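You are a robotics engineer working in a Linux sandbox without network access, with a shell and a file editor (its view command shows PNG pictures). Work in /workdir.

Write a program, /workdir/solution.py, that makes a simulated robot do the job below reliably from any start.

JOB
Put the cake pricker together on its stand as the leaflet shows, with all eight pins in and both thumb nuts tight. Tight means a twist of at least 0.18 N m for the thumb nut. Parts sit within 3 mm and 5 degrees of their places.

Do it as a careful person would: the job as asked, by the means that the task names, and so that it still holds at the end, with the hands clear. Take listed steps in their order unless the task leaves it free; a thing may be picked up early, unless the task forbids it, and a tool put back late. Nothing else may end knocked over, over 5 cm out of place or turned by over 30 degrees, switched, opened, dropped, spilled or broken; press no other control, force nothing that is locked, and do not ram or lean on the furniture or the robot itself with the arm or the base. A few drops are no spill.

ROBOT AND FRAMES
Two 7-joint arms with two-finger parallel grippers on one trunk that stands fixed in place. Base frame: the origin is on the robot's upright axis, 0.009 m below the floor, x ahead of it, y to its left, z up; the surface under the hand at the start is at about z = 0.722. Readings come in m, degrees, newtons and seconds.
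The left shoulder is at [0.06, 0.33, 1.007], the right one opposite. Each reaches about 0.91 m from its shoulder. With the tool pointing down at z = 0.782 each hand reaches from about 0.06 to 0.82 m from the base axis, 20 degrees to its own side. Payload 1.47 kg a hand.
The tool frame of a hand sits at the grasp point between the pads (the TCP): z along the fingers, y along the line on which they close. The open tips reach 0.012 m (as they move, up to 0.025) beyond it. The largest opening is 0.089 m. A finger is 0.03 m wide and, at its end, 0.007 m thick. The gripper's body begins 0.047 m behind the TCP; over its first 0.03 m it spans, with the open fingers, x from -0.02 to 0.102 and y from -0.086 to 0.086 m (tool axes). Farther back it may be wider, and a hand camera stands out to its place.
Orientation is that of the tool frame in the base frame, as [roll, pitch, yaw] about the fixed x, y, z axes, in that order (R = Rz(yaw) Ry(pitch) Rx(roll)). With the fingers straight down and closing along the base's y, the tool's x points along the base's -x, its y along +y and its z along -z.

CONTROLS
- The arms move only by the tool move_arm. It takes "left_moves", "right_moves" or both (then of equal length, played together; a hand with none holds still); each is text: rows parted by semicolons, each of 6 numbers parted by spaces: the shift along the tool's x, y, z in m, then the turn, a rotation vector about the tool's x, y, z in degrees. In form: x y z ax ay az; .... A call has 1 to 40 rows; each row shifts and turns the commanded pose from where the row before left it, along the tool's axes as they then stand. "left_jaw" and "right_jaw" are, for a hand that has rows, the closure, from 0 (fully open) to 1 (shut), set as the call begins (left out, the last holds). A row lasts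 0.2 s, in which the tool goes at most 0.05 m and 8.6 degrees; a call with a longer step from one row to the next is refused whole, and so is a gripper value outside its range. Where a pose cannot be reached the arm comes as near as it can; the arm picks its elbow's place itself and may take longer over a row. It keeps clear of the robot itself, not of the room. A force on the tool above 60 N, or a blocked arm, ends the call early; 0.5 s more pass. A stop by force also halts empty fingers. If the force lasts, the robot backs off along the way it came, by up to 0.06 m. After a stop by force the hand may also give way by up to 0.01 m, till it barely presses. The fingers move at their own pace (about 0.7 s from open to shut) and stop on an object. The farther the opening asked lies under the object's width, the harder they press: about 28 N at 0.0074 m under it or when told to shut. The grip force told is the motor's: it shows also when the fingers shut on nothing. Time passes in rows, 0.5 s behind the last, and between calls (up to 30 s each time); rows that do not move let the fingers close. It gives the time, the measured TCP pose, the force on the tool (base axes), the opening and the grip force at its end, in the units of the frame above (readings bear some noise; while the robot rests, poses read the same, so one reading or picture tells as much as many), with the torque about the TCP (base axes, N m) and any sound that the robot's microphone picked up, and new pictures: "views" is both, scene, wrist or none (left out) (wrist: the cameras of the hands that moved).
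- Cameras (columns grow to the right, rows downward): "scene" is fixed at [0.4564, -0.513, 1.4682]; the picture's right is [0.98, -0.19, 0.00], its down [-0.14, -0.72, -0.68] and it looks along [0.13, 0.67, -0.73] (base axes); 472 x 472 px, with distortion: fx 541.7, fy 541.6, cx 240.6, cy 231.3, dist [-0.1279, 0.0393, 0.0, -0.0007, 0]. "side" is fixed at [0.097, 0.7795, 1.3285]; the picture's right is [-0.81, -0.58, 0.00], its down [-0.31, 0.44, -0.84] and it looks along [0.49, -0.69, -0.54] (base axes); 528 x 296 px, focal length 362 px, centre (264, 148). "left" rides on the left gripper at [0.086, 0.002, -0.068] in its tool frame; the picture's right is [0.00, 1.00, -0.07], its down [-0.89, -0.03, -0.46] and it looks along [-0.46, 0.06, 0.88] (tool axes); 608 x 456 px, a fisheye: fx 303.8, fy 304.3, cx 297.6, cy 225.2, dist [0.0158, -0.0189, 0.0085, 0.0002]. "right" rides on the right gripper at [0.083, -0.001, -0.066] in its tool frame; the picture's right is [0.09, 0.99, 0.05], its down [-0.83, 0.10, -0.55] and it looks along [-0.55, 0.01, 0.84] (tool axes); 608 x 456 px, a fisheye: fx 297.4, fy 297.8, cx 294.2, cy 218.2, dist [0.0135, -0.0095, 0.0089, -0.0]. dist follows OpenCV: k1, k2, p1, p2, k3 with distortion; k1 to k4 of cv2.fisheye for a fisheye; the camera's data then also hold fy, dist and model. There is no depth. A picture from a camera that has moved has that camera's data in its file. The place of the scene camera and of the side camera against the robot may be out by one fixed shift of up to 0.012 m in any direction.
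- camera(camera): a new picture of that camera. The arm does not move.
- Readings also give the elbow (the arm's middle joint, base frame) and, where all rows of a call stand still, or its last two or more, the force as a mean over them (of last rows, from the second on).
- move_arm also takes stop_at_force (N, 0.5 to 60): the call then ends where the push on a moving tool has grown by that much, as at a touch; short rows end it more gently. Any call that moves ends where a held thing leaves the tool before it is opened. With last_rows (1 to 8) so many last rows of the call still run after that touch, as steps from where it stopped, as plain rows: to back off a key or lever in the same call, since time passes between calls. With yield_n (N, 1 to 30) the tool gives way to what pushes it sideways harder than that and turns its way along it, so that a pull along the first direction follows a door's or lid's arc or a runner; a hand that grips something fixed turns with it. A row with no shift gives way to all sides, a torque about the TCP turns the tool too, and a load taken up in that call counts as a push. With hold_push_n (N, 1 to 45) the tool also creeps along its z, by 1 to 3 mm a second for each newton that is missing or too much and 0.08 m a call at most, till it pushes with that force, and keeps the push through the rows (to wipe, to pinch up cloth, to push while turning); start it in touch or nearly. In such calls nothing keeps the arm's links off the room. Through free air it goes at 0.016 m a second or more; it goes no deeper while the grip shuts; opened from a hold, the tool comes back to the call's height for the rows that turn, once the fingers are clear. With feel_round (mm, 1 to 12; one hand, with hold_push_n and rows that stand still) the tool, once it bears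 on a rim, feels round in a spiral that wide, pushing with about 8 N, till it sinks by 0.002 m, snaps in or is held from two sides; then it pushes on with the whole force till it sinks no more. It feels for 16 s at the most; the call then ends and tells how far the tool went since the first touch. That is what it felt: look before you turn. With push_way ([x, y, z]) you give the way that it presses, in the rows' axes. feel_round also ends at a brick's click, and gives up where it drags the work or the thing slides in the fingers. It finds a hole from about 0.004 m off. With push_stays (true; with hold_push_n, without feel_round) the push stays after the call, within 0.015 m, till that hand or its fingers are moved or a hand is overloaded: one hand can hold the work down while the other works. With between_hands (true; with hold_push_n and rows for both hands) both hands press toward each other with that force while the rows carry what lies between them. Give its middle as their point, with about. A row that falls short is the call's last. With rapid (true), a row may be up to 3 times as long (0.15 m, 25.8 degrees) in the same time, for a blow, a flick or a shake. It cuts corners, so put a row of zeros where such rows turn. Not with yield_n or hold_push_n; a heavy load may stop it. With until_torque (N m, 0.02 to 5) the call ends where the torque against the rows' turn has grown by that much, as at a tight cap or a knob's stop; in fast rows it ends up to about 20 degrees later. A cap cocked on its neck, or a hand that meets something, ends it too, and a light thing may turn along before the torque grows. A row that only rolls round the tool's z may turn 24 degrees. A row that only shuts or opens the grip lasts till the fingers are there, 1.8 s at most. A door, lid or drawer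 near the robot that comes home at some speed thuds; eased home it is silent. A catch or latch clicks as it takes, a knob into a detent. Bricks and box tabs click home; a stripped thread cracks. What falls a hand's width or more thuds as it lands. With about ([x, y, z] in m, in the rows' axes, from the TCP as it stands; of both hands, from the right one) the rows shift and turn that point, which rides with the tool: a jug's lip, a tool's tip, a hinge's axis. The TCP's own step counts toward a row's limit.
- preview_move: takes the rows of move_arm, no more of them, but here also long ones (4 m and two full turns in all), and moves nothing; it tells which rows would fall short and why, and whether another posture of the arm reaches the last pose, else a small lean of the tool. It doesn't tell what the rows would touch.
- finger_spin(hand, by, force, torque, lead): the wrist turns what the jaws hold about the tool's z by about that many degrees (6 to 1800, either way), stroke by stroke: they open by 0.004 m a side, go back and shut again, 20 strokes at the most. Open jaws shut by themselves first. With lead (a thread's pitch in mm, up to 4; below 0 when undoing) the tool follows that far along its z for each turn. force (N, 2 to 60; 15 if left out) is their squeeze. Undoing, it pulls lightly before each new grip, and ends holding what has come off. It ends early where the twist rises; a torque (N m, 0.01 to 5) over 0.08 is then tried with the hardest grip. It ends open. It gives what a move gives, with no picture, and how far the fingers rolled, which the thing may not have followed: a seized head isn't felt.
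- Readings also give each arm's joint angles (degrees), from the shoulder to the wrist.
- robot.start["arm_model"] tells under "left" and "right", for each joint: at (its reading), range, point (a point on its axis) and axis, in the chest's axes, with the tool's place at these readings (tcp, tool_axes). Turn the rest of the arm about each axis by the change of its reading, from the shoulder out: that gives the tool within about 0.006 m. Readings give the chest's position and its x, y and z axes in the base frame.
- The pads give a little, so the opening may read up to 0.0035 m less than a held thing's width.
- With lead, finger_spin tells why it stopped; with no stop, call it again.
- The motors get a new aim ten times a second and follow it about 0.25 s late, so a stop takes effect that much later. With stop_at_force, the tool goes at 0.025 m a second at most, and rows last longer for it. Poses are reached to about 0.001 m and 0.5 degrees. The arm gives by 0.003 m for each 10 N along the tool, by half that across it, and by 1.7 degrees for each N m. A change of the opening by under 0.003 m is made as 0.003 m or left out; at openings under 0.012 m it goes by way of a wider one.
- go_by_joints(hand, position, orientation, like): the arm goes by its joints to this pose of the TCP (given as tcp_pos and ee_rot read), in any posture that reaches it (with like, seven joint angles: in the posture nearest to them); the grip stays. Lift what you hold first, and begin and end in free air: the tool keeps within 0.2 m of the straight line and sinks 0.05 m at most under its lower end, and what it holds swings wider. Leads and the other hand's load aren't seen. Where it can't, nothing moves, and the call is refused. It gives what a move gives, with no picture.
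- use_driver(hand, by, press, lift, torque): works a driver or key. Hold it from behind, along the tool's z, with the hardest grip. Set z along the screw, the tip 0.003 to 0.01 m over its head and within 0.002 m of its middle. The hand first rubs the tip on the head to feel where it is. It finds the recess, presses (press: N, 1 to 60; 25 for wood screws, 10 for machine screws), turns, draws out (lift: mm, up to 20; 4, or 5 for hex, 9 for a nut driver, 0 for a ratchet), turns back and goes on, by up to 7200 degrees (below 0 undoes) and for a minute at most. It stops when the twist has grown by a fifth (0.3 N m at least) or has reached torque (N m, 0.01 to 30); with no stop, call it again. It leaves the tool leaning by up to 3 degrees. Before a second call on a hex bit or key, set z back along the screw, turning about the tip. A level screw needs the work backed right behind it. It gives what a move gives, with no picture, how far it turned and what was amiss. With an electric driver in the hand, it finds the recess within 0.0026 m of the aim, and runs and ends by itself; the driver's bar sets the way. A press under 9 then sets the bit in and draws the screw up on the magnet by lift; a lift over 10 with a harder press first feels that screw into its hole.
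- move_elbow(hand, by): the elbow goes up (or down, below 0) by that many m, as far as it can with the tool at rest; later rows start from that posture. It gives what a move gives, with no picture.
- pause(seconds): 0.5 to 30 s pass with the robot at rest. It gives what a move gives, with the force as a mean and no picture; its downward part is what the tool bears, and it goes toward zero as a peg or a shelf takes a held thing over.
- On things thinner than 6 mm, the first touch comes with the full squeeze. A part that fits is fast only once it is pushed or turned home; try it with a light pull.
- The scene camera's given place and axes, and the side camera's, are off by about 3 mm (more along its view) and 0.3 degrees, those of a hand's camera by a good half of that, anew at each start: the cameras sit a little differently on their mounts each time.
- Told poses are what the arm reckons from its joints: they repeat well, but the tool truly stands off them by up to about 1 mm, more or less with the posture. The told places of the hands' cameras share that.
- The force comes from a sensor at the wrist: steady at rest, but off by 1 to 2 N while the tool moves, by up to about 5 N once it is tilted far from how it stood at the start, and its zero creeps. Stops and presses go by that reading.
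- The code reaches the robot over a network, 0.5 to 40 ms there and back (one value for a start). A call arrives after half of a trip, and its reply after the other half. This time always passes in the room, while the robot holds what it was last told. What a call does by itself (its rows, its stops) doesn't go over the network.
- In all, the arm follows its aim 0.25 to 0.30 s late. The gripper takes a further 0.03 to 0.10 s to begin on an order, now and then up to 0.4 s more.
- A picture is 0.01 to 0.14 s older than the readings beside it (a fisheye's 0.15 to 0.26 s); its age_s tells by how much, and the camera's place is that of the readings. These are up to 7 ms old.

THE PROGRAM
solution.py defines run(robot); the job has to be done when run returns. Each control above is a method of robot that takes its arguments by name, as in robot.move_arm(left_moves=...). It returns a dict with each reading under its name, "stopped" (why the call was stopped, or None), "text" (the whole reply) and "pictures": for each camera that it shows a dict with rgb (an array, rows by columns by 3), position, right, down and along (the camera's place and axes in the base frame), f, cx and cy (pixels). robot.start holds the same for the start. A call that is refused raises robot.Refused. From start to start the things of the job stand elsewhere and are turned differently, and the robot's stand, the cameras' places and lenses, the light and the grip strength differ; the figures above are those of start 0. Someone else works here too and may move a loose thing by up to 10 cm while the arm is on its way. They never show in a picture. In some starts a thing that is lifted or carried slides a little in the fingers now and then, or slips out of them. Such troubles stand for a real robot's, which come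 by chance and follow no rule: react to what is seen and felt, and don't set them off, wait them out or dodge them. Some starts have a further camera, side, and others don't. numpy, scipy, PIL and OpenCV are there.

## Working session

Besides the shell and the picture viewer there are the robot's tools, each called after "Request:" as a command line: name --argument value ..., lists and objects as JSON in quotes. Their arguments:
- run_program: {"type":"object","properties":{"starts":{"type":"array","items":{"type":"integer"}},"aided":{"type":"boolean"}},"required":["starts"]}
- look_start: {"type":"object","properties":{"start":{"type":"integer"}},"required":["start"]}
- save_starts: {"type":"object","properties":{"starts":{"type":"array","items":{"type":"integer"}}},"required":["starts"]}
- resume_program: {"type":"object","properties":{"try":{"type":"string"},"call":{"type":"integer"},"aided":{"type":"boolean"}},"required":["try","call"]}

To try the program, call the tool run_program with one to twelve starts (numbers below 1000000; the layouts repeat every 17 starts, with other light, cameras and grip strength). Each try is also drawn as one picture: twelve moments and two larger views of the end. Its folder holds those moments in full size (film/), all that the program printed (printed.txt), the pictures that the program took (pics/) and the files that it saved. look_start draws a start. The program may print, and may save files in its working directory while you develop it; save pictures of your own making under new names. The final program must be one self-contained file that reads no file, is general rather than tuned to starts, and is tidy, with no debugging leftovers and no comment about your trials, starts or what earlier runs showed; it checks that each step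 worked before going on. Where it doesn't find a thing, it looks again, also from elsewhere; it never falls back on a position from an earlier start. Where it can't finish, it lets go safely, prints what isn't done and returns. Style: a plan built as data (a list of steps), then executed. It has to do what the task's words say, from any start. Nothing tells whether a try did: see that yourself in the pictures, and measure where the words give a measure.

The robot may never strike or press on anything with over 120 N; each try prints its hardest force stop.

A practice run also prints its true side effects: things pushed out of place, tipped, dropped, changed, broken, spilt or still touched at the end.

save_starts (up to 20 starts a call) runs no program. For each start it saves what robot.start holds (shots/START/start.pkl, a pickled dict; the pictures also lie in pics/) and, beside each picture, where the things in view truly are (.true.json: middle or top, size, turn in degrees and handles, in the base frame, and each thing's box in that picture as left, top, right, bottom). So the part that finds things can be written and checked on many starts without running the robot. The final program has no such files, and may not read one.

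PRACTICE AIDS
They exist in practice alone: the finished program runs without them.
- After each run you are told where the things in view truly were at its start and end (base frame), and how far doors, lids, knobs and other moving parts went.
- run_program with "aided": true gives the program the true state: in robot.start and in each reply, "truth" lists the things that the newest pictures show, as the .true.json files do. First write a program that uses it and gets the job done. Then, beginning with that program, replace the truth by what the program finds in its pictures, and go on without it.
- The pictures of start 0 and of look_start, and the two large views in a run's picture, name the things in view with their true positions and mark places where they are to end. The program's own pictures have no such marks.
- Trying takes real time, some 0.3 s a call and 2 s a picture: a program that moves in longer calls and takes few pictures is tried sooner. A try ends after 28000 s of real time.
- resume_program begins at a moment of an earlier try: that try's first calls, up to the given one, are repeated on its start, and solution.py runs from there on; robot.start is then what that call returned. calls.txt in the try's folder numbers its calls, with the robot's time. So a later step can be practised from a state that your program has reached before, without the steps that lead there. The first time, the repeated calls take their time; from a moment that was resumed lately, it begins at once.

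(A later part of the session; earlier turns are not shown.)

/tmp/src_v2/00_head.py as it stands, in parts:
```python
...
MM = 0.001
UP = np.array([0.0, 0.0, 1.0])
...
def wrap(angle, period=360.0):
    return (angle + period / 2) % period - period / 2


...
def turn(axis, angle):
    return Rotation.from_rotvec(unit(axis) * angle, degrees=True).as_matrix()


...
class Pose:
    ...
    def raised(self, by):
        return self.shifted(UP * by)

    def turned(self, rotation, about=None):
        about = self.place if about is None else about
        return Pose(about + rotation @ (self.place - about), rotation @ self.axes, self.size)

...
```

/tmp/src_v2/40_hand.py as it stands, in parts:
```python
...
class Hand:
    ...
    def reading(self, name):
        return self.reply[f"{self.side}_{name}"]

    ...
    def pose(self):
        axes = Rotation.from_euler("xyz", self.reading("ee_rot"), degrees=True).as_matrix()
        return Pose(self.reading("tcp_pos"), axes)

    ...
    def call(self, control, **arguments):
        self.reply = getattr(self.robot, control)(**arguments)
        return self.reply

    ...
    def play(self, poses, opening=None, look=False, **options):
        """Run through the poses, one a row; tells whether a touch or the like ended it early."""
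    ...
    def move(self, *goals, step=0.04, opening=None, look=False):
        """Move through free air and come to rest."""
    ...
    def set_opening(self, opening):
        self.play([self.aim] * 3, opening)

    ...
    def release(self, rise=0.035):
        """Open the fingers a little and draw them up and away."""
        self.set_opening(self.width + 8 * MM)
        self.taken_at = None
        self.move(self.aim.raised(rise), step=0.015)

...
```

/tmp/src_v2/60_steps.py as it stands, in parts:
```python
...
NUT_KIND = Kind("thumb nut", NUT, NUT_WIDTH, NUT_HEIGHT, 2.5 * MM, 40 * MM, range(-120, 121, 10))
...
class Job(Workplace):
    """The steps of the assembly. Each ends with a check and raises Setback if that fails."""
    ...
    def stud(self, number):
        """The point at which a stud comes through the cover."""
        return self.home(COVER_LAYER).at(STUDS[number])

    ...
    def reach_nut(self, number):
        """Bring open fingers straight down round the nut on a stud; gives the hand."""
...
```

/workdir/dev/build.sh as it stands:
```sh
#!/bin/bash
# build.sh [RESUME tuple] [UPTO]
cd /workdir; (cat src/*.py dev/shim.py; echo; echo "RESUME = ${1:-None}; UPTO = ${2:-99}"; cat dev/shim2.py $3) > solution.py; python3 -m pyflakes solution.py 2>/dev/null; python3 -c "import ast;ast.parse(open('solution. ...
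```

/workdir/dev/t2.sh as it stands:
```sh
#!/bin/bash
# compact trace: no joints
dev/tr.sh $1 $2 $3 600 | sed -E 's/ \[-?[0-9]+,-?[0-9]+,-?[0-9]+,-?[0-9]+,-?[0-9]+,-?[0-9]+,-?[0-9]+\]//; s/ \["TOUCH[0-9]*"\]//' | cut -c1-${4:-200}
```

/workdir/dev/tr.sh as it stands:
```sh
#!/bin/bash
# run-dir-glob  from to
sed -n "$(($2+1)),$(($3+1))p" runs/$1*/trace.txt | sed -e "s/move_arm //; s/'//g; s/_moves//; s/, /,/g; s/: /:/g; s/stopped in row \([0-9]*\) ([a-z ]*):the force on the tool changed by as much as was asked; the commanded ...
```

```bash
cd /workdir; grep STEP runs/029_start24/notes.txt | tail -7; grep STEP runs/029_start26/notes.txt | tail -6;  dev/t2.sh 029_start24 196 232 190
```

```text
144 STEP 11 screw on thumb nut 1
170 STEP 12 screw on thumb nut 2
201 STEP 13 tighten thumb nut 1
217 STEP 14 tighten thumb nut 2
234 STEP 15 take the hands clear
236 STEP 16 UNDO
247 STEP 17 UNDO
410 STEP 12 screw on thumb nut 2
441 STEP 13 tighten thumb nut 1
456 STEP 14 tighten thumb nut 2
474 STEP 15 take the hands clear
476 STEP 16 UNDO
485 STEP 17 UNDO
196 {left:8,saf:3} 589.0 [0.6168,0.1038,0.824] [-179.9,0.0,-22.1] [0.0,0.4,0.0] [-0.05,0.01,0.0] 0.04 0.1  
197 finger_spin {hand:left,by:1080,force:15,torque:0.1,lead:0.8} 651.0 [0.6158,0.105,0.8216] [-179.6,-0.3,157.3] [-0.5,0.7,-0.3] [-0.09,-0.07,-0.01] 0.0381 0.1  [fingers rolled:1080.0,stroke
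198 finger_spin {hand:left,by:1080,force:15,torque:0.1,lead:0.8} 710.6 [0.6156,0.1049,0.8208] [179.3,-0.3,157.5] [-0.7,0.6,-0.2] [-0.08,-0.11,-0.01] 0.0381 0.0  [fingers rolled:900.0,strokes
199 finger_spin {hand:left,by:1080,force:15,torque:0.1,lead:0.8} 730.6 [0.6158,0.1047,0.8205] [-179.7,0.1,-53.7] [-0.9,1.0,-0.1] [-0.12,-0.14,-0.02] 0.0381 0.0 the twist at the wrist rose to
200 {left:3,left_jaw:0.482} 732.0 [0.6158,0.1047,0.8205] [-179.7,0.1,-53.7] [-0.7,0.9,-0.1] [-0.11,-0.1,-0.02] 0.0459 0.1  
201 {left:5} 733.5 [0.6155,0.1052,0.8555] [-179.7,0.1,-53.6] [-0.5,0.5,-0.6] [-0.06,-0.07,-0.01] 0.0459 0.1  
202 {left:12,left_jaw:0.551,V} 736.4 [0.5765,0.1808,0.9068] [179.9,0.2,-16.3] [-0.5,0.9,-0.2] [-0.12,-0.07,-0.01] 0.04 0.0  
203 {left:9,left_jaw:0.551,V} 738.8 [0.6105,0.2374,0.8551] [-180.0,0.2,-9.8] [-0.7,0.7,-0.5] [-0.08,-0.1,-0.02] 0.04 0.1  
204 {left:3} 740.0 [0.6107,0.2372,0.8342] [-180.0,0.2,-9.8] [-0.4,0.6,0.0] [-0.07,-0.05,-0.01] 0.04 0.0  
205 {left:8,saf:3} 742.2 [0.6108,0.237,0.819] [-180.0,0.2,-9.8] [-0.5,0.7,-0.5] [-0.09,-0.07,-0.01] 0.04 0.0  
206 {left:3,left_jaw:1.0} 743.5 [0.6108,0.2369,0.8192] [-180.0,0.2,-9.8] [-0.6,0.4,0.4] [0.09,-0.04,0.0] 0.0241 28.0  
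207 {left:23,until_torque:0.38} 750.6 [0.612,0.2368,0.8187] [-179.7,0.0,-69.3] [0.0,0.7,5.1] [0.05,-0.05,0.27] 0.0237 27.8  
208 {left:3,left_jaw:0.551} 751.8 [0.6107,0.2372,0.8187] [179.8,0.3,-69.8] [-0.9,1.0,-0.2] [-0.13,-0.13,-0.03] 0.0396 0.0  
209 {left:10} 754.3 [0.6109,0.2373,0.8188] [179.9,0.1,-9.9] [-0.6,0.7,-0.1] [-0.1,-0.09,-0.01] 0.0396 0.1  
210 {left:3,left_jaw:1.0} 755.6 [0.611,0.2374,0.8188] [179.9,0.1,-9.8] [-0.8,1.3,0.2] [-0.25,-0.04,-0.07] 0.0248 27.6  
211 {left:23,until_torque:0.38} 764.0 [0.6113,0.2365,0.8178] [-179.8,0.0,-69.3] [1.1,-0.3,3.2] [-0.17,-0.19,0.26] 0.0237 27.9  
212 {left:3,left_jaw:0.551} 765.1 [0.6106,0.2374,0.8188] [179.9,0.1,-69.7] [-0.6,0.7,-0.5] [-0.08,-0.08,-0.02] 0.0396 0.1  
213 {left:10} 767.6 [0.611,0.2373,0.8191] [-179.9,0.1,-9.7] [-0.5,1.0,-0.3] [-0.14,-0.08,-0.03] 0.0396 0.0  
214 finger_spin {hand:left,by:8,force:15,torque:0.25,lead:0.8} 779.9 [0.6108,0.2367,0.819] [-179.9,0.0,-20.7] [-0.3,0.9,-0.7] [-0.12,-0.05,-0.03] 0.0377 0.1  [fingers rolled:8.0,strokes:2]
215 finger_spin {hand:left,by:8,force:15,torque:0.2,lead:0.8} 791.0 [0.6109,0.2365,0.8192] [-179.6,-0.3,-24.1] [-0.4,1.1,-0.2] [-0.15,-0.09,-0.03] 0.0355 0.1 the twist at the wrist rose to t
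216 {left:3,left_jaw:0.511} 792.5 [0.6109,0.2365,0.8192] [-179.6,-0.3,-24.1] [-0.4,1.0,-0.1] [-0.13,-0.07,-0.03] 0.0437 0.0  
217 {left:5} 794.1 [0.6114,0.2364,0.8547] [-179.6,-0.3,-24.1] [-0.4,1.1,-0.3] [-0.14,-0.05,-0.03] 0.0437 0.0  
218 {left:9,left_jaw:0.551,V} 796.4 [0.5767,0.1814,0.9063] [179.9,-0.1,-16.1] [-0.3,0.8,-0.1] [-0.1,-0.05,-0.02] 0.0396 0.0  
219 {left:8,left_jaw:0.551,V} 798.6 [0.5195,0.21,1.0258] [179.9,0.2,-14.9] [-0.2,0.9,-0.6] [-0.12,-0.05,-0.02] 0.0396 0.1  
220 {left:6,left_jaw:0.551,V} 800.4 [0.5199,0.2097,0.905] [179.9,0.2,-14.9] [-0.6,0.9,-0.4] [-0.11,-0.09,-0.04] 0.0396 0.1  
221 {left:9,left_jaw:0.551,V} 802.8 [0.5017,0.1627,0.8535] [179.9,0.1,-20.7] [-0.4,0.9,-0.1] [-0.11,-0.06,-0.01] 0.0396 0.2  
222 {left:3} 804.0 [0.502,0.1632,0.8322] [179.9,0.1,-20.6] [-0.5,1.1,-0.6] [-0.14,-0.08,-0.02] 0.0396 0.0  
223 {left:8,saf:3} 806.1 [0.5024,0.1631,0.8175] [179.9,0.1,-20.6] [-0.4,0.9,-0.3] [-0.11,-0.06,-0.03] 0.0396 0.0  
224 {left:3,left_jaw:1.0} 807.4 [0.5023,0.1631,0.8176] [179.9,0.1,-20.6] [-0.9,0.9,0.8] [-0.19,0.11,-0.06] 0.0252 28.3  
225 {left:23,until_torque:0.38} 815.4 [0.5029,0.1635,0.8168] [-179.9,-0.2,-80.1] [-3.0,2.9,8.2] [-0.03,0.05,0.14] 0.0233 28.1  
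226 {left:3,left_jaw:0.551} 816.5 [0.5021,0.1631,0.8173] [-179.9,-0.2,-80.7] [-0.7,1.1,-0.5] [-0.15,-0.1,-0.03] 0.0396 0.1  
227 {left:10} 819.0 [0.502,0.1626,0.8172] [179.9,-0.2,-20.6] [-0.5,0.8,-0.4] [-0.11,-0.08,-0.02] 0.0396 0.1  
228 {left:3,left_jaw:1.0} 820.6 [0.5024,0.1635,0.8174] [-180.0,-0.2,-20.5] [0.4,3.2,0.3] [-0.12,-0.11,0.02] 0.0248 27.7  
229 {left:23,until_torque:0.38} 828.5 [0.5025,0.1626,0.8166] [-179.9,-0.2,-80.3] [0.6,1.9,6.2] [-0.1,-0.04,0.25] 0.0237 27.7  
230 {left:3,left_jaw:0.551} 829.6 [0.5019,0.163,0.8172] [-179.9,-0.2,-80.9] [-0.4,0.8,-0.6] [-0.12,-0.05,-0.02] 0.0396 0.0  
231 {left:10} 832.2 [0.502,0.1634,0.8172] [179.9,-0.2,-20.5] [-0.3,0.6,-0.1] [-0.09,-0.04,-0.03] 0.0396 0.0  
232 finger_spin {hand:left,by:8,force:15,torque:0.25,lead:0.8} 843.8 [0.5019,0.1635,0.8173] [180.0,-0.1,-32.1] [-0.8,0.8,-0.3] [-0.1,-0.12,-0.02] 0.0374 0.0 the twist at the wrist rose to th
```

```bash
cd /workdir; cat > dev/x_tight.py <<'EOF'


def _tighten(self, number):
    hand = self.reach_nut(number)
    y = self.stud(number)[1]
    def yaws():
        t = hand.robot.camera(camera='scene').get('truth') or []
        return {q['name'][-3:]: q['yaw'] for q in t if 'cover' in q['name'] or 'nut' in q['name'] and abs(q['centre'][1] - y) < 0.03}
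    ready = hand.aim
    def say(tag): print(tag, hand.reading('ee_rot')[2], hand.pose.place[2], hand.force, hand.reading('wrist_torque'), hand.width, (hand.reply['stopped'] or '')[:90], flush=True)
    print(yaws()); say('ready')
    hand.set_opening(0); say('shut')
    if number == 0:
        hand.play([hand.aim] * 6, hold_push_n=15); say('push'); print(hand.reply['text'])
        for k in range(8):
            hand.play([hand.aim.turned(turn(UP, -a)) for a in (3, 6, 9, 10, 10, 10)], hold_push_n=15); say(k)
            if hand.reading('wrist_torque')[2] > 0.34: break
    else:
        hand.play([hand.aim.turned(turn(UP, -a)) for a in (0,) * 8 + tuple(range(0, 91, 3))], hold_push_n=15, until_torque=0.3); say('twist'); print(hand.reply['text'])
    print(yaws())
    hand.aim = hand.pose
    hand.release()
Job.tighten = _tighten
EOF
dev/build.sh "('029_start24',13)" 15 dev/x_tight.py
```

```text
(no output)
```

Request:
resume_program --try "029_start24" --call 201 --aided true

```text
start 24: the program ran to its end; ended at 777 s after 26 calls; force stops 0; side effects: none; picture: runs/030_start24/film.png
truly, at the start (base frame, m): pricker stand middle [0.613, 0.169, 0.743], turned -87.0 degrees; pin plate middle [0.535, 0.411, 0.743], turned -96.0 degrees; pricker pin middle [0.657, -0.013, 0.746], turned -29.0 degrees; pricker pin middle [0.66, -0.052, 0.746], turned 122.0 degrees; pricker pin middle [0.664, -0.09, 0.746], turned -19.0 degrees; pricker pin middle [0.667, -0.147, 0.746], turned 144.0 degrees; pricker pin middle [0.608, -0.017, 0.746], turned -160.0 degrees; pricker pin middle [0.596, -0.077, 0.746], turned 3.0 degrees; pricker pin middle [0.615, -0.095, 0.746], turned 121.0 degrees; pricker pin middle [0.619, -0.133, 0.746],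 turned -85.0 degrees; pricker cover middle [0.642, 0.433, 0.749], turned 78.0 degrees; thumb nut middle [0.596, -0.208, 0.715], turned -69.0 degrees; thumb nut middle [0.735, 0.077, 0.715], turned 133.0 degrees; pin board middle [0.633, -0.074, 0.736], turned -85.0 degrees; plate board middle [0.59, 0.403, 0.717], turned -85.0 degrees
truly, at the end (base frame, m): pricker stand middle [0.614, 0.171, 0.743], turned -92.0 degrees; pin plate middle [0.614, 0.171, 0.782], turned 88.0 degrees; pricker cover middle [0.614, 0.171, 0.806], turned 88.0 degrees; thumb nut middle [0.612, 0.105, 0.797], turned 24.0 degrees; thumb nut middle [0.616, 0.238, 0.797], turned -81.0 degrees; pin board middle [0.632, -0.074, 0.736], turned -85.0 degrees; pricker leaflet middle [0.863, 0.213, 0.828], turned -85.0 degrees; plate board middle [0.59, 0.404, 0.717], turned -85.0 degrees
-10.0 0.8185 [-5.3  1.8 15.1] [-0.06, 0.12, 0.05] 0.0241 
t: 745.3
left_tcp_pos: [0.6126, 0.2361, 0.8185]
left_ee_rot: [179.8, -0.3, -10.0]
left_contact_force: [-5.3, 1.8, 15.1]
left_mean force: [-4.83, 1.55, 13.03]
left_wrist_torque: [-0.06, 0.12, 0.05]
left_width: 0.0241
left_gripper_force: 27.8
left_joint angles: [6.1, 27.4, 3.8, 105.9, -2.2, 46.5, 1.0]
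left_elbow: [0.2401, 0.3069, 1.2429]
right_tcp_pos: [0.3999, -0.5595, 0.9872]
right_ee_rot: [-179.8, 0.2, -34.2]
right_contact_force: [0.9, 0.6, 0.3]
right_mean force: [0.82, 0.61, 0.37]
right_wrist_torque: [-0.1, 0.12, 0.01]
right_width: 0.0333
right_gripper_force: 0.2
right_joint angles: [0.9, -14.2, -32.3, 126.1, -8.0, 66.4, 6.9]
right_elbow: [0.032, -0.3579, 1.3019]
left joints allow a turn about the tool's z of: [210.0, -210.0]
chest position: [-0.0005, -0.0001, 1.007]
chest axes: [[1.0, 0.0, 0.0004], [0.0, 1.0, 0.0001], [-0.0004, -0.0001, 1.0]]
0 -19.9 0.8185 [-4.   1.3 15.2] [-0.36, 0.01, -0.06] 0.0237 
1 -29.6 0.8185 [-4.   0.3 14.1] [-0.43, 0.0, -0.02] 0.0237 
2 -39.7 0.8184 [-2.3 -0.8 14.8] [-0.25, 0.1, 0.09] 0.0237 
3 -49.4 0.8183 [-2.2 -0.5 14.3] [-0.04, -0.14, 0.17] 0.0233 
4 -59.5 0.8181 [-0.6  0.7 15.3] [-0.27, -0.08, 0.38] 0.0233 
{'ver': 87.0, 'nut': -82.0}
{'ver': 87.0, 'nut': 39.0}
ready -21.9 0.8167 [-0.4  1.  -0.1] [-0.12, -0.05, -0.02] 0.0396 
shut -21.9 0.817 [-0.2  0.8  0. ] [-0.33, -0.05, -0.04] 0.0244 
twist -42.6 0.8166 [-1.5  1.5  0.9] [-0.05, -0.08, -0.01] 0.0237 stopped in row 17 (left hand): the torque grew by the amount asked; the commanded pose is 
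t: 774.5
left_tcp_pos: [0.6137, 0.1039, 0.8166]
left_ee_rot: [-179.9, -0.3, -42.6]
left_contact_force: [-1.5, 1.5, 0.9]
left_wrist_torque: [-0.05, -0.08, -0.01]
left_width: 0.0237
left_gripper_force: 28.5
left_joint angles: [9.6, 35.0, 15.2, 95.3, -11.1, 51.0, -13.5]
left_elbow: [0.264, 0.282, 1.2181]
right_tcp_pos: [0.4004, -0.5594, 0.9871]
right_ee_rot: [-179.8, 0.2, -34.2]
right_contact_force: [0.9, 0.5, 0.2]
right_wrist_torque: [-0.08, 0.13, 0.01]
right_width: 0.0333
right_gripper_force: 0.0
right_joint angles: [0.9, -14.2, -32.2, 126.1, -8.0, 66.4, 6.9]
right_elbow: [0.032, -0.3579, 1.3019]
left joints allow a turn about the tool's z of: [180.0, -220.0]
chest position: [-0.0001, 0.0, 1.007]
chest axes: [[1.0, 0.0, 0.0], [0.0, 1.0, 0.0], [0.0, 0.0, 1.0]]
stopped in row 17 (left hand): the torque grew by the amount asked; the commanded pose is now the measured one
{'ver': 88.0, 'nut': 24.0}
The cake pricker is put together.
```

```bash
cd /workdir; cat > dev/x_tight.py <<'EOF'


def _tighten(self, number):
    hand = self.reach_nut(number)
    y = self.stud(number)[1]
    def yaws():
        t = hand.robot.camera(camera='scene').get('truth') or []
        return {q['name'][-3:]: q['yaw'] for q in t if 'cover' in q['name'] or 'nut' in q['name'] and abs(q['centre'][1] - y) < 0.03}
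    f = open(f'tw{number}.txt', 'w')
    print(yaws(), file=f)
    hand.set_opening(0)
    hand.play([hand.aim] * 6, hold_push_n=15, push_stays=True)
    for k in range(24):
        hand.play([hand.aim.turned(turn(UP, -a)) for a in (2.5, 5)], hold_push_n=15, push_stays=True)
        extra = [l for l in hand.reply['text'].split('\n') if not l.startswith(('left', 'right', 't:', 'chest'))]
        tq = [hand.reading('wrist_torque')[2]]
        for _ in range(4 if number == 0 else 1):
            hand.call('pause', seconds=0.5); tq.append(hand.reading('wrist_torque')[2])
        print(k, hand.reply['t'], hand.reading('ee_rot')[2], hand.pose.place[2], hand.force, hand.width, tq, extra, yaws() if k % 4 == 3 else '', file=f, flush=True)
        if np.mean(tq) > 0.6: break
    print(yaws(), file=f, flush=True)
    hand.aim = hand.pose
    hand.release()
Job.tighten = _tighten
EOF
dev/build.sh "('029_start24',13)" 15 dev/x_tight.py
```

```text
(no output)
```

Request:
resume_program --try "029_start24" --call 201 --aided true

```text
start 24: the program ran to its end; ended at 1026 s after 276 calls; force stops 0; side effects: none; picture: runs/031_start24/film.png
truly, at the start (base frame, m): pricker stand middle [0.613, 0.169, 0.743], turned -87.0 degrees; pin plate middle [0.535, 0.411, 0.743], turned -96.0 degrees; pricker pin middle [0.657, -0.013, 0.746], turned -29.0 degrees; pricker pin middle [0.66, -0.052, 0.746], turned 122.0 degrees; pricker pin middle [0.664, -0.09, 0.746], turned -19.0 degrees; pricker pin middle [0.667, -0.147, 0.746], turned 144.0 degrees; pricker pin middle [0.608, -0.017, 0.746], turned -160.0 degrees; pricker pin middle [0.596, -0.077, 0.746], turned 3.0 degrees; pricker pin middle [0.615, -0.095, 0.746], turned 121.0 degrees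; pricker pin middle [0.619, -0.133, 0.746], turned -85.0 degrees; pricker cover middle [0.642, 0.433, 0.749], turned 78.0 degrees; thumb nut middle [0.596, -0.208, 0.715], turned -69.0 degrees; thumb nut middle [0.735, 0.077, 0.715], turned 133.0 degrees; pin board middle [0.633, -0.074, 0.736], turned -85.0 degrees; plate board middle [0.59, 0.403, 0.717], turned -85.0 degrees
truly, at the end (base frame, m): pricker stand middle [0.651, 0.154, 0.743], turned 86.0 degrees; pin plate middle [0.651, 0.155, 0.782], turned -94.0 degrees; pricker cover middle [0.651, 0.155, 0.806], turned -94.0 degrees; thumb nut middle [0.656, 0.221, 0.796], turned 177.0 degrees; thumb nut middle [0.646, 0.089, 0.796], turned 79.0 degrees; pin board middle [0.632, -0.074, 0.736], turned -85.0 degrees; pricker leaflet middle [0.863, 0.213, 0.828], turned -85.0 degrees; plate board middle [0.59, 0.404, 0.717], turned -85.0 degrees
Could not tighten thumb nut 2: the left hand was stopped: stopped in row 2 (left hand): the held thing left the tool; the commanded pose is now the measured one.
   (call 203)
The cake pricker is put together.
```

```bash
cd /workdir; cat runs/031_start24/tw*.txt | cut -c1-220
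```

```text
{'ver': 92.0, 'nut': -38.0}
0 750.4 -14.8 0.8186 [-4.6  1.4 14.1] 0.0237 [-0.03, 0.1, -0.1, -0.03, 0.09] [] 
1 755.5 -19.9 0.8184 [-3.6  0.5 13.3] 0.0237 [0.09, -0.1, -0.15, -0.07, -0.02] [] 
2 760.4 -24.7 0.8183 [-4.2  1.2 15.2] 0.0237 [0.08, 0.17, -0.04, -0.06, 0.08] [] 
3 765.4 -29.9 0.8181 [-3.1  0.5 13.8] 0.0237 [0.13, 0.06, 0.09, 0.03, 0.0] [] {'ver': 91.0, 'nut': -53.0}
4 770.3 -34.8 0.818 [-1.8  1.4 14.3] 0.0233 [0.19, 0.0, -0.09, 0.13, 0.01] [] 
5 775.3 -39.6 0.8179 [-3.7  0.3 15.3] 0.0233 [0.3, 0.07, 0.02, 0.21, 0.09] [] 
6 780.2 -44.5 0.8179 [-1.6  1.  15. ] 0.0233 [0.26, 0.05, -0.08, -0.04, 0.02] [] 
7 785.2 -49.8 0.8178 [-1.5  0.6 13.9] 0.0233 [0.24, 0.26, 0.12, -0.06, 0.18] [] {'ver': 90.0, 'nut': -72.0}
8 790.1 -54.5 0.8176 [-1.1  1.5 14.3] 0.0233 [0.35, 0.24, -0.02, 0.14, 0.17] [] 
9 795.1 -59.6 0.8176 [-1.8  0.7 14.1] 0.0237 [0.32, 0.07, 0.23, 0.05, 0.01] [] 
10 800.0 -64.7 0.8175 [-1.   0.6 15.4] 0.0237 [0.3, 0.29, -0.03, 0.25, 0.03] [] 
11 805.0 -69.5 0.8178 [-0.5  0.2 14.4] 0.0237 [0.23, 0.32, 0.19, 0.07, -0.06] [] {'ver': 82.0, 'nut': -91.0}
12 809.9 -74.7 0.8177 [-0.1  0.  13.7] 0.0237 [0.25, 0.06, 0.1, 0.11, 0.15] [] 
13 815.0 -79.5 0.8176 [-0.5  0.2 14.4] 0.0237 [0.14, 0.01, 0.22, -0.03, 0.02] [] 
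14 819.9 -84.7 0.8175 [ 1.   0.3 14.1] 0.0237 [0.21, 0.09, 0.17, 0.22, 0.06] [] 
15 824.9 -89.7 0.8173 [-0.1  0.2 14.3] 0.0237 [0.31, 0.19, 0.13, 0.12, 0.09] [] {'ver': 69.0, 'nut': -109.0}
16 829.9 -94.7 0.8166 [ 1.2 -0.4 14.4] 0.0241 [0.21, 0.16, 0.18, 0.19, 0.17] [] 
17 834.9 -99.5 0.8163 [ 1.5  0.  15.1] 0.0241 [0.31, 0.18, 0.15, 0.15, 0.13] [] 
18 839.8 -104.7 0.8161 [ 0.8 -0.2 14.7] 0.0241 [0.27, 0.24, 0.16, 0.14, 0.09] [] 
19 844.7 -109.2 0.8157 [-1.1  0.4 15.6] 0.0241 [0.34, 0.1, 0.16, 0.16, 0.01] [] {'ver': 56.0, 'nut': -126.0}
20 849.7 -114.4 0.8154 [-0.4 -0.1 15.3] 0.0244 [0.27, 0.22, 0.1, 0.05, 0.1] [] 
21 854.6 -119.2 0.815 [-0.6  0.  15.8] 0.0244 [0.22, 0.21, 0.12, 0.21, 0.03] [] 
22 859.6 -124.0 0.8145 [ 0.3  0.1 14.2] 0.0244 [0.36, 0.34, 0.35, 0.32, 0.32] [] 
23 864.5 -129.4 0.8144 [-0.1 -1.8 14.8] 0.0248 [0.33, 0.31, 0.31, 0.33, 0.3] [] {'ver': 43.0, 'nut': -141.0}
{'ver': 43.0, 'nut': -141.0}
{'ver': -25.0, 'nut': 151.0}
0 976.6 -26.7 0.8162 [-2.8  2.5 15. ] 0.0252 [0.23, 0.12] [] 
1 978.5 -32.0 0.8161 [-4.2  2.3 16.7] 0.0252 [0.26, 0.12] [] 
2 980.5 -36.8 0.8157 [ 0.6  0.1 13.6] 0.0252 [0.25, 0.18] [] 
3 982.4 -41.7 0.815 [ 1.1 -0.4 13.2] 0.0252 [0.22, 0.16] [] {'ver': -33.0, 'nut': 141.0}
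4 984.4 -46.8 0.8145 [-3.2  1.3 15.4] 0.0248 [0.24, 0.23] [] 
5 986.3 -51.5 0.8145 [-1.6  1.1 13.6] 0.0248 [0.33, 0.32] [] 
6 988.4 -56.8 0.8144 [-2.2  0.5 15.1] 0.0248 [0.27, 0.26] [] 
7 990.4 -61.8 0.8144 [-2.4  0.1 15.6] 0.0244 [0.27, 0.25] [] {'ver': -42.0, 'nut': 132.0}
8 992.3 -66.9 0.8144 [-1.   0.5 14.3] 0.0241 [0.27, 0.27] [] 
9 994.3 -71.8 0.8144 [-1.8  0.2 15.7] 0.0237 [0.37, 0.33] [] 
10 996.2 -77.0 0.8144 [-1.4  0.  14.8] 0.0233 [0.42, 0.41] [] 
11 998.1 -81.9 0.8144 [-1.3 -0.1 13.6] 0.0233 [0.35, 0.33] [] {'ver': -52.0, 'nut': 121.0}
12 1000.1 -86.7 0.8144 [-3.4  0.4 16.3] 0.0237 [0.32, 0.34] [] 
13 1002.0 -91.5 0.8144 [-3.1  0.6 17. ] 0.0237 [0.38, 0.36] [] 
14 1004.0 -96.5 0.8144 [-1.8 -0.1 15.8] 0.0241 [0.43, 0.39] [] 
15 1005.9 -101.8 0.8143 [-3.4  1.2 16.4] 0.0241 [0.25, 0.32] [] {'ver': -67.0, 'nut': 107.0}
16 1007.9 -106.5 0.8144 [-2.9  0.6 15.6] 0.0244 [0.37, 0.36] [] 
17 1009.8 -111.8 0.8144 [-3.5  1.1 15.8] 0.0244 [0.35, 0.34] [] 
18 1011.7 -116.7 0.8144 [-4.   1.  16.1] 0.0244 [0.24, 0.26] [] 
19 1013.7 -121.5 0.8144 [-3.5  0.3 14.6] 0.0248 [0.36, 0.34] [] {'ver': -81.0, 'nut': 92.0}
20 1015.6 -126.6 0.8144 [-2.9  1.9 14.9] 0.0248 [0.41, 0.37] [] 
21 1017.6 -131.7 0.8144 [-2.3  0.3 15.9] 0.0248 [0.34, 0.36] [] 
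22 1019.5 -136.6 0.8144 [-3.7  0.5 15.5] 0.0252 [0.38, 0.35] [] 
23 1021.4 -141.6 0.8144 [-1.7  0.6 15.4] 0.0252 [0.4, 0.35] [] {'ver': -94.0, 'nut': 79.0}
{'ver': -94.0, 'nut': 79.0}
```

```bash
cd /workdir; cat > dev/x_tight.py <<'EOF'


def _tighten(self, number):
    if ANGLES[number] is None: return
    hand = self.reach_nut(number)
    y = self.stud(number)[1]
    def yaws():
        t = hand.robot.camera(camera='scene').get('truth') or []
        d = {q['name'][-3:]: q['yaw'] for q in t if 'cover' in q['name'] or 'nut' in q['name'] and abs(q['centre'][1] - y) < 0.03}
        return d, wrap(d.get('nut', 0) - d.get('ver', 0))
    print(number, yaws())
    ready = hand.aim
    for angle in ANGLES[number]:
        hand.set_opening(0)
        hand.play([hand.aim] * 4, hold_push_n=PUSH, push_stays=True)
        tq = []
        for k in range(angle // 10):
            hand.play([hand.aim.turned(turn(UP, -a)) for a in (5, 10)], hold_push_n=PUSH, push_stays=True)
            tq.append(hand.reading('wrist_torque')[2])
        print(tq, round((hand.pose.place[2] - ready.place[2]) * 1000, 1), hand.force)
        hand.aim = hand.pose
        hand.play([hand.aim] * 3, NUT_KIND.opening)
        hand.move(ready)
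        print(yaws())
    hand.call("finger_spin", hand=hand.side, by=-170, force=15, torque=0.6, lead=-0.8)
    hand.aim = hand.pose
    hand.release()
    print(yaws())
Job.tighten = _tighten
EOF
(cat dev/x_tight.py; echo "PUSH = 15; ANGLES = ((20,), (70, 70))") > /tmp/x.py; dev/build.sh "('029_start24',13)" 15 /tmp/x.py
```

```text
(no output)
```

Request:
resume_program --try "029_start24" --call 201 --aided true

```text
start 24: the simulator could not run this start; take another
```

```bash
cd /workdir; ls runs | tail -3; ls runs/032* 2>/dev/null; cat runs/032*/printed.txt
```

```text
030_start24
031_start24
032_start24
log.pkl
notes.txt
pics
printed.txt
solution.py
state13.pkl
state14.pkl
trace.txt
0 ({'ver': 92.0, 'nut': -38.0}, -130.0)
[0.14, 0.2] 0.4 [-4.2 -0.3 15. ]
({'ver': 91.0, 'nut': -53.0}, -144.0)
({'ver': 92.0, 'nut': 117.0}, 25.0)
1 ({'ver': 92.0, 'nut': 43.0}, -49.0)
[0.21, 0.29, 0.32, 0.27, 0.31, 0.3, 0.26] -1.5 [-2.   1.3 14.8]
({'ver': 72.0, 'nut': -16.0}, -88.0)
[0.1, 0.32, 0.19, 0.32, 0.29, 0.36, 0.3] -4.0 [-1.6  1.7 13. ]
({'ver': 37.0, 'nut': -57.0}, -94.0)
```

Request:
resume_program --try "029_start24" --call 201 --aided true

```text
start 24: the program ran to its end; ended at 1054 s after 178 calls; force stops 0; side effects: none; picture: runs/033_start24/film.png
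truly, at the start (base frame, m): pricker stand middle [0.613, 0.169, 0.743], turned -87.0 degrees; pin plate middle [0.535, 0.411, 0.743], turned -96.0 degrees; pricker pin middle [0.657, -0.013, 0.746], turned -29.0 degrees; pricker pin middle [0.66, -0.052, 0.746], turned 122.0 degrees; pricker pin middle [0.664, -0.09, 0.746], turned -19.0 degrees; pricker pin middle [0.667, -0.147, 0.746], turned 144.0 degrees; pricker pin middle [0.608, -0.017, 0.746], turned -160.0 degrees; pricker pin middle [0.596, -0.077, 0.746], turned 3.0 degrees; pricker pin middle [0.615, -0.095, 0.746], turned 121.0 degrees; pricker pin middle [0.619, -0.133, 0.746], turned -85.0 degrees; pricker cover middle [0.642, 0.433, 0.749], turned 78.0 degrees; thumb nut middle [0.596, -0.208, 0.715], turned -69.0 degrees; thumb nut middle [0.735, 0.077, 0.715], turned 133.0 degrees; pin board middle [0.633, -0.074, 0.736], turned -85.0 degrees; plate board middle [0.59, 0.403, 0.717], turned -85.0 degrees
truly, at the end (base frame, m): pricker stand middle [0.677, 0.085, 0.743], turned 147.0 degrees; pin plate middle [0.676, 0.085, 0.782], turned -33.0 degrees; pricker pin middle [0.68, 0.063, 0.754], turned -112.0 degrees; pricker pin middle [0.673, 0.106, 0.754], turned -138.0 degrees; pricker pin middle [0.649, 0.122, 0.754], turned 11.0 degrees; pricker pin middle [0.705, 0.047, 0.754], turned 80.0 degrees; pricker pin middle [0.631, 0.094, 0.754], turned -107.0 degrees; pricker pin middle [0.655, 0.078, 0.754], turned 34.0 degrees; pricker cover middle [0.676, 0.085, 0.806], turned -33.0 degrees; thumb nut middle [0.621, 0.12, 0.796], turned -125.0 degrees; thumb nut middle [0.732, 0.049, 0.797], turned 155.0 degrees; plate board middle [0.59, 0.404, 0.717], turned -85.0 degrees
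0 ({'ver': 92.0, 'nut': -38.0}, -130.0)
[0.13, 0.23] 0.4 [-4.3  0.3 15.4]
({'ver': 91.0, 'nut': -53.0}, -144.0)
({'ver': 92.0, 'nut': 117.0}, 25.0)
1 ({'ver': 92.0, 'nut': 43.0}, -49.0)
[0.15, 0.27, 0.24, 0.28, 0.26, 0.34, 0.28] -1.8 [-2.4  1.7 13.6]
({'ver': 71.0, 'nut': -17.0}, -88.0)
[0.17, 0.32, 0.2, 0.25, 0.27, 0.24, 0.3] -4.1 [-2.4  1.6 15.9]
Could not tighten thumb nut 2: the left hand did not reach its pose.
   (call 48)
1 ({'ver': 36.0, 'nut': -58.0}, -94.0)
[0.13, 0.37, 0.03, 0.14, 0.3, 0.25, 0.47] -3.2 [ 1.5  2.2 14.6]
Could not tighten thumb nut 2: the left hand did not reach its pose.
   (call 73)
1 ({'ver': -14.0, 'nut': 11.0}, 25.0)
[0.03, 0.06, 0.04, 0.08, 0.16, 0.2, 0.15] -2.4 [ 3.4  1.4 14.9]
Could not tighten thumb nut 2: the left hand did not reach its pose.
   (call 98)
1 ({'ver': -16.0, 'nut': -31.0}, -15.0)
[0.02, 0.05, 0.08, 0.06, 0.06, 0.09, 0.1] 0.4 [ 6.4  2.6 14.9]
Could not tighten thumb nut 2: the left hand did not reach its pose.
   (call 124)
1 ({'ver': -18.0, 'nut': -102.0}, -84.0)
[-0.01, 0.02, 0.05, 0.11, 0.18, 0.18, 0.11] -0.7 [ 2.4  2.4 15.3]
Could not tighten thumb nut 2: the left hand did not reach its pose.
   (call 150)
1 ({'ver': -22.0, 'nut': -166.0}, -144.0)
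[0.23, 0.31, 0.27, 0.27, 0.34, 0.2, 0.2] -1.9 [ 3.   2.4 14. ]
Could not tighten thumb nut 2: the left hand did not reach its pose.
   (call 175)
Not done: tighten thumb nut 2; take the hands clear.
```

```bash
cd /workdir; (cat dev/x_tight.py; echo "PUSH = 15; ANGLES = ((50,), (40,))") > /tmp/x.py; dev/build.sh "('029_start24',13)" 15 /tmp/x.py; dev/t2.sh 033_start24 44 49 200; cat runs/02[01]_start6/printed.txt | cut -c1-150; cat runs/01[789]_start6/printed.txt | cut -c1-150
```

```text
44 {left:2,hold_push_n:15,push_stays:True} 802.7 [0.6192,0.1031,0.8147] [-179.5,-0.4,-71.2] [-1.9,3.4,14.3] [-0.1,-0.01,0.27] 0.0244 27.8  
45 {left:2,hold_push_n:15,push_stays:True} 803.6 [0.6184,0.1027,0.8143] [-180.0,0.0,-81.2] [-0.8,2.2,14.3] [-0.08,0.35,0.24] 0.0244 27.5  
46 {left:2,hold_push_n:15,push_stays:True} 804.6 [0.6182,0.1027,0.8143] [-179.9,0.0,-91.3] [-2.4,1.6,15.9] [0.07,0.35,0.3] 0.0248 27.8  
47 {left:3,left_jaw:0.551} 806.4 [0.6181,0.1026,0.813] [-179.3,0.0,-91.8] [-2.5,1.5,14.3] [0.02,0.08,0.02] 0.0363 1.8  
48 {left:11} 809.2 [0.6164,0.1057,0.8132] [-179.8,-0.3,-22.8] [2.3,0.9,7.7] [-0.06,-0.09,-0.12] 0.0403 1.4  
49 {left:19} 813.5 [0.397,0.5617,0.9824] [-180.0,0.5,34.1] [-0.5,0.7,-0.3] [-0.09,-0.08,-0.03] 0.04 0.1  
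-60 0.5 -60.0 1  88.8 0.885 {'ver': 97.0, 'nut': 111.0}
90 0.05 31.0 2 the twist at the wrist rose to the torqu 16.0 0.8844 {'ver': 97.0, 'nut': 70.0}
90 0.1 2.0 2 the twist at the wrist rose to the torqu 22.9 0.8846 {'ver': 97.0, 'nut': 57.0}
90 0.15 1.0 2 the twist at the wrist rose to the torqu 27.3 0.8847 {'ver': 97.0, 'nut': 49.0}
90 0.2 1.0 2 the twist at the wrist rose to the torqu 25.0 0.8848 {'ver': 97.0, 'nut': 47.0}
90 0.25 2.0 2 the twist at the wrist rose to the torqu 21.3 0.8843 {'ver': 97.0, 'nut': 44.0}
90 0.3 10.0 2 the twist at the wrist rose to the torqu 16.5 0.8839 {'ver': 93.0, 'nut': 39.0}
90 0.35 17.0 2 the twist at the wrist rose to the torqu 5.2 0.8841 {'ver': 88.0, 'nut': 28.0}
90 0.4 90.0 3  -69.4 0.8853 {'ver': 63.0, 'nut': 1.0}
-20 0.1 -1.0 2 the twist at the wrist rose to the torqu 29.1 0.8839 {'ver': 67.0, 'nut': 8.0}
-20 0.15 -1.0 2 the twist at the wrist rose to the torqu 32.6 0.8841 {'ver': 67.0, 'nut': 12.0}
-20 0.2 -20.0 2  66.5 0.884 {'ver': 70.0, 'nut': 45.0}
-20 0.25 -20.0 1  48.7 0.8845 {'ver': 70.0, 'nut': 66.0}
-20 0.3 -20.0 1  48.7 0.8843 {'ver': 70.0, 'nut': 85.0}
-20 0.35 -20.0 1  48.5 0.8846 {'ver': 70.0, 'nut': 105.0}
The cake pricker is put together.
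{'ver': 97.0, 'nut': -159.0}
-120 0.5 -120.0 2  99.6 0.886 {'ver': 97.0, 'nut': -58.0}
{'ver': 97.0, 'nut': 52.0}
-120 0.5 -120.0 2  148.8 0.8851 {'ver': 97.0, 'nut': 172.0}
The cake pricker is put together.
gap 0.0005479863034364898 slack [-0.02, -0.01, -0.02, -0.01, -0.01]
[0.05, -0.05, 0.1, 0.0, -0.03]
1.5 30.2 [-0.14, -0.02, -0.11, 0.01] -0.07 2.9 0.0236
1.5 31.7 [-0.1, -0.12, 0.02, -0.01] -0.05 3.0 0.0236
1.5 33.2 [-0.11, -0.06, -0.13, 0.01] -0.07 3.5 0.0236
1.5 34.8 [-0.14, -0.02, 0.01, -0.1] -0.06 3.4 0.0236
1.5 36.3 [-0.15, -0.12, -0.04, 0.03] -0.07 3.2 0.0236
1.5 37.9 [-0.04, 0.02, -0.04, -0.08] -0.04 3.4 0.0236
1.5 39.2 [-0.08, -0.07, -0.06, -0.04] -0.06 3.3 0.0236
1.5 40.7 [-0.06, -0.01, -0.1, -0.01] -0.04 3.1 0.0236
-3 37.8 [0.06, 0.04, 0.02, 0.0] 0.03 4.1 0.0236
-3 34.8 [0.03, 0.07, 0.12, -0.07] 0.04 3.7 0.0236
-3 32.1 [0.05, 0.08, -0.02, 0.03] 0.04 3.6 0.0236
-3 28.9 [0.11, -0.01, 0.14, -0.03] 0.05 4.4 0.0236
-3 26.1 [0.16, 0.09, 0.0, 0.09] 0.08 2.5 0.0236
-3 23.1 [0.15, 0.18, 0.13, 0.15] 0.15 2.7 0.0236
-3 20.2 [0.17, 0.09, 0.1, 0.1] 0.11 3.2 0.0236
-3 17.0 [0.24, 0.09, 0.1, 0.07] 0.12 3.3 0.0236
-3 14.1 [0.16, 0.13, 0.09, 0.1] 0.12 2.1 0.0239
-3 11.2 [0.21, 0.16, 0.07, 0.17] 0.15 2.4 0.0239
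-3 8.0 [0.19, 0.16, 0.11, 0.16] 0.15 2.9 0.0239
-3 5.2 [0.18, 0.16, 0.18, 0.12] 0.16 3.3 0.0239
-3 2.1 [0.19, 0.19, 0.17, 0.14] 0.17 2.3 0.0245
-3 -0.9 [0.13, 0.07, 0.1, 0.1] 0.10 2.1 0.0248
1.5 0.3 [-0.03, 0.04, 0.01, 0.12] 0.04 2.6 0.0245
1.5 2.3 [0.1, 0.16, 0.15, 0.15] 0.14 0.2 0.0245
1.5 3.5 [0.08, 0.05, 0.14, 0.15] 0.11 0.1 0.0239
1.5 4.8 [-0.03, -0.01, 0.0, -0.03] -0.02 0.0 0.0239
1.5 6.2 [-0.13, -0.08, -0.03, -0.05] -0.07 0.0 0.0236
1.5 7.7 [-0.22, -0.13, -0.1, -0.03] -0.12 1.0 0.0236
1.5 9.1 [-0.21, -0.07, -0.01, -0.03] -0.08 1.3 0.0236
1.5 10.7 [-0.14, -0.14, -0.04, -0.06] -0.10 1.0 0.0236
The cake pricker is put together.
gap 0.00031822920988471524 slack [-0.01, -0.01, -0.01, -0.01, -0.02] [('cover', 97.0), ('b nut', 51.0)]
[0.03, -0.04, 0.04, -0.05, -0.02] [('cover', 97.0), ('b nut', 51.0)]
[0.0, 0.05, 0.13, -0.01, 0.05] [('cover', 97.0), ('b nut', 51.0)]
-4 24.9 [0.08, 0.16, 0.15, 0.1, 0.07, 0.07] 0.11 6.1 0.885 0.0236 [('cover', 97.0), ('b nut', 49.0)]
-4 21.0 [0.17, 0.15, 0.09, 0.0, 0.14, 0.08] 0.10 6.4 0.8848 0.0236 [('cover', 97.0), ('b nut', 45.0)]
-4 16.9 [0.15, 0.09, 0.12, 0.2, 0.14, 0.05] 0.13 6.8 0.8847 0.0239 [('cover', 97.0), ('b nut', 41.0)]
-4 12.9 [0.27, 0.15, 0.06, 0.14, 0.16, 0.01] 0.13 5.9 0.8847 0.0239 [('cover', 97.0), ('b nut', 38.0)]
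-4 9.0 [0.2, 0.17, 0.14, 0.06, 0.08, 0.07] 0.12 6.2 0.8843 0.0245 [('cover', 97.0), ('b nut', 36.0)]
-4 5.0 [0.17, 0.17, 0.08, 0.1, 0.14, 0.16] 0.14 5.7 0.884 0.0248 [('cover', 97.0), ('b nut', 36.0)]
-4 1.2 [0.13, 0.08, 0.05, 0.12, 0.12, 0.12] 0.10 4.6 0.8836 0.0248 [('cover', 96.0), ('b nut', 35.0)]
-4 -3.1 [0.22, 0.05, 0.11, 0.12, 0.03, 0.1] 0.10 4.2 0.8834 0.0252 [('cover', 96.0), ('b nut', 34.0)]
-4 -6.9 [0.16, 0.1, 0.11, 0.09, 0.05, 0.08] 0.10 4.7 0.8831 0.0252 [('cover', 96.0), ('b nut', 34.0)]
-4 -10.8 [0.1, 0.11, 0.08, 0.07, 0.07, 0.08] 0.09 4.1 0.8829 0.0256 [('cover', 96.0), ('b nut', 34.0)]
-4 -15.0 [0.08, 0.07, 0.07, 0.07, 0.05, 0.05] 0.07 2.9 0.8824 0.0252 [('cover', 96.0), ('b nut', 34.0)]
-4 -19.2 [0.03, 0.0, 0.03, -0.02, -0.04, -0.06] -0.01 3.6 0.8817 0.0252 [('cover', 96.0), ('b nut', 34.0)]
-4 -23.3 [0.0, 0.02, 0.01, 0.01, 0.0, 0.0] 0.01 3.2 0.8816 0.0248 [('cover', 96.0), ('b nut', 34.0)]
-4 -27.4 [-0.04, -0.01, -0.03, -0.03, -0.05, -0.04] -0.03 3.3 0.8815 0.0245 [('cover', 96.0), ('b nut', 34.0)]
-4 -31.1 [0.05, 0.05, 0.04, 0.04, 0.04, 0.03] 0.04 3.5 0.8816 0.0239 [('cover', 96.0), ('b nut', 34.0)]
-4 -34.8 [0.12, 0.11, 0.12, 0.13, 0.12, 0.13] 0.12 3.8 0.8816 0.0236 [('cover', 96.0), ('b nut', 34.0)]
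4 -31.8 [-0.36, -0.36, -0.35, -0.36, -0.34, -0.32] -0.35 3.4 0.8816 0.0236 [('cover', 97.0), ('b nut', 35.0)]
4 -27.7 [-0.32, -0.35, -0.3, -0.36, -0.3, -0.31] -0.32 3.1 0.8816 0.0236 [('cover', 100.0), ('b nut', 38.0)]
4 -24.0 [-0.33, -0.34, -0.34, -0.32, -0.32, -0.31] -0.33 3.0 0.8816 0.0239 [('cover', 102.0), ('b nut', 41.0)]
4 -19.9 [-0.3, -0.29, -0.3, -0.31, -0.3, -0.29] -0.30 3.1 0.8816 0.0239 [('cover', 104.0), ('b nut', 45.0)]
4 -15.9 [-0.35, -0.35, -0.33, -0.32, -0.35, -0.33] -0.34 2.9 0.8816 0.0239 [('cover', 106.0), ('b nut', 49.0)]
4 -11.7 [-0.32, -0.31, -0.32, -0.34, -0.33, -0.32] -0.32 3.4 0.8816 0.0239 [('cover', 106.0), ('b nut', 53.0)]
The cake pricker is put together.
5 0 0 Tz 0.068 sd [0.09 0.02 0.03] F [ 0.1  0.  -0.1] z 0.8898 w 0.0236 [97.0, 51.0]
2 0 0 Tz 0.021 sd [0.11 0.04 0.03] F [ 0.   0.4 -0.1] z 0.8873 w 0.0236 [97.0, 51.0]
0 0 0 Tz 0.026 sd [0.12 0.04 0.03] F [ 0.2 -0.2  0.1] z 0.8849 w 0.0236 [97.0, 51.0]
-1.5 0 0 Tz 0.005 sd [0.11 0.04 0.03] F [-0.1  0.1  0.5] z 0.8831 w 0.0236 [97.0, 51.0]
-2.5 0 0 Tz 0.008 sd [0.1  0.04 0.02] F [0.7 0.3 0.2] z 0.8822 w 0.0236 [97.0, 51.0]
-3.5 0 0 Tz -0.022 sd [0.15 0.02 0.04] F [-0.5 -0.5  2.5] z 0.8817 w 0.0236 [97.0, 51.0]
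0 5 0 Tz 0.005 sd [0.1  0.05 0.03] F [ 0.7  0.2 -0.2] z 0.8845 w 0.0236 [97.0, 51.0]
0 -5 0 Tz 0.003 sd [0.07 0.04 0.03] F [-0.7 -0.4  0.9] z 0.8847 w 0.0236 [97.0, 51.0]
0 0 0.02 Tz 0.026 sd [0.08 0.02 0.04] F [-0.4 -0.3  0. ] z 0.8849 w 0.0236 [97.0, 51.0]
The cake pricker is put together.
```

Request:
resume_program --try "029_start24" --call 201 --aided true

```text
start 24: the program ran to its end; ended at 957 s after 127 calls; force stops 0; side effects: none; picture: runs/034_start24/film.png
truly, at the start (base frame, m): pricker stand middle [0.613, 0.169, 0.743], turned -87.0 degrees; pin plate middle [0.535, 0.411, 0.743], turned -96.0 degrees; pricker pin middle [0.657, -0.013, 0.746], turned -29.0 degrees; pricker pin middle [0.66, -0.052, 0.746], turned 122.0 degrees; pricker pin middle [0.664, -0.09, 0.746], turned -19.0 degrees; pricker pin middle [0.667, -0.147, 0.746], turned 144.0 degrees; pricker pin middle [0.608, -0.017, 0.746], turned -160.0 degrees; pricker pin middle [0.596, -0.077, 0.746], turned 3.0 degrees; pricker pin middle [0.615, -0.095, 0.746], turned 121.0 degrees; pricker pin middle [0.619, -0.133, 0.746], turned -85.0 degrees; pricker cover middle [0.642, 0.433, 0.749], turned 78.0 degrees; thumb nut middle [0.596, -0.208, 0.715], turned -69.0 degrees; thumb nut middle [0.735, 0.077, 0.715], turned 133.0 degrees; pin board middle [0.633, -0.074, 0.736], turned -85.0 degrees; plate board middle [0.59, 0.403, 0.717], turned -85.0 degrees
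truly, at the end (base frame, m): pricker stand middle [0.577, 0.199, 0.743], turned -141.0 degrees; pin plate middle [0.576, 0.198, 0.782], turned 40.0 degrees; pricker pin middle [0.598, 0.196, 0.754], turned -44.0 degrees; pricker pin middle [0.621, 0.214, 0.754], turned 151.0 degrees; pricker pin middle [0.553, 0.158, 0.754], turned -35.0 degrees; pricker pin middle [0.576, 0.177, 0.754], turned 112.0 degrees; pricker cover middle [0.576, 0.198, 0.806], turned 39.0 degrees; thumb nut middle [0.525, 0.156, 0.797], turned -9.0 degrees; thumb nut middle [0.627, 0.241, 0.797], turned -160.0 degrees; plate board middle [0.59, 0.404, 0.717], turned -85.0 degrees
0 ({'ver': 92.0, 'nut': -38.0}, -130.0)
[0.15, 0.21, 0.26, 0.21, 0.34] 0.2 [-1.3 -0.2 14.4]
Could not tighten thumb nut 1: the left hand did not reach its pose.
   (call 14)
0 ({'ver': 88.0, 'nut': -81.0}, -169.0)
[0.27, 0.3, 0.29, 0.28, 0.35] -0.9 [ 1.4 -0.2 13.6]
Could not tighten thumb nut 1: the left hand did not reach its pose.
   (call 37)
0 ({'ver': 71.0, 'nut': -122.0}, 167.0)
[0.17, 0.29, 0.26, 0.23, 0.22] -3.4 [-0.3 -1.3 15.6]
Could not tighten thumb nut 1: the left hand did not reach its pose.
   (call 60)
Could not find the parts again: the left hand was stopped: stopped in row 3 (left hand): the held thing left the tool; the commanded pose is now the measured one.
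   (call 61)
0 ({'ver': 52.0, 'nut': -143.0}, 165.0)
[0.27, 0.12, 0.37, 0.32, 0.45] -3.1 [ 1.2 -1.4 15. ]
Could not tighten thumb nut 1: the left hand did not reach its pose.
   (call 77)
0 ({'ver': 43.0, 'nut': -155.0}, 162.0)
[0.28, 0.26, 0.28, 0.3, 0.38] -3.2 [-0.6 -1.4 15.2]
Could not tighten thumb nut 1: the left hand did not reach its pose.
   (call 101)
0 ({'ver': 42.0, 'nut': -156.0}, 162.0)
[0.35, 0.27, 0.28, 0.12, 0.25] -3.2 [-1.4 -1.  16. ]
Could not tighten thumb nut 1: the left hand did not reach its pose.
   (call 124)
Not done: tighten thumb nut 1; tighten thumb nut 2; take the hands clear.
```

```bash
cd /workdir; python3 - <<'EOF'
s=open('dev/x_tight.py').read()
s=s.replace("""        hand.aim = hand.pose
        hand.play([hand.aim] * 3, NUT_KIND.opening)
""","""        hand.play([hand.aim.raised(6 * MM)] * 4, NUT_KIND.opening)
        hand.aim = hand.pose
""")
s+="ATTEMPTS = 1\n"
open('dev/x_tight.py','w').write(s)
EOF
(cat dev/x_tight.py; echo "PUSH = 15; ANGLES = (None, ())") > /tmp/x.py; dev/build.sh "('029_start24',13)" 15 /tmp/x.py
```

```text
(no output)
```

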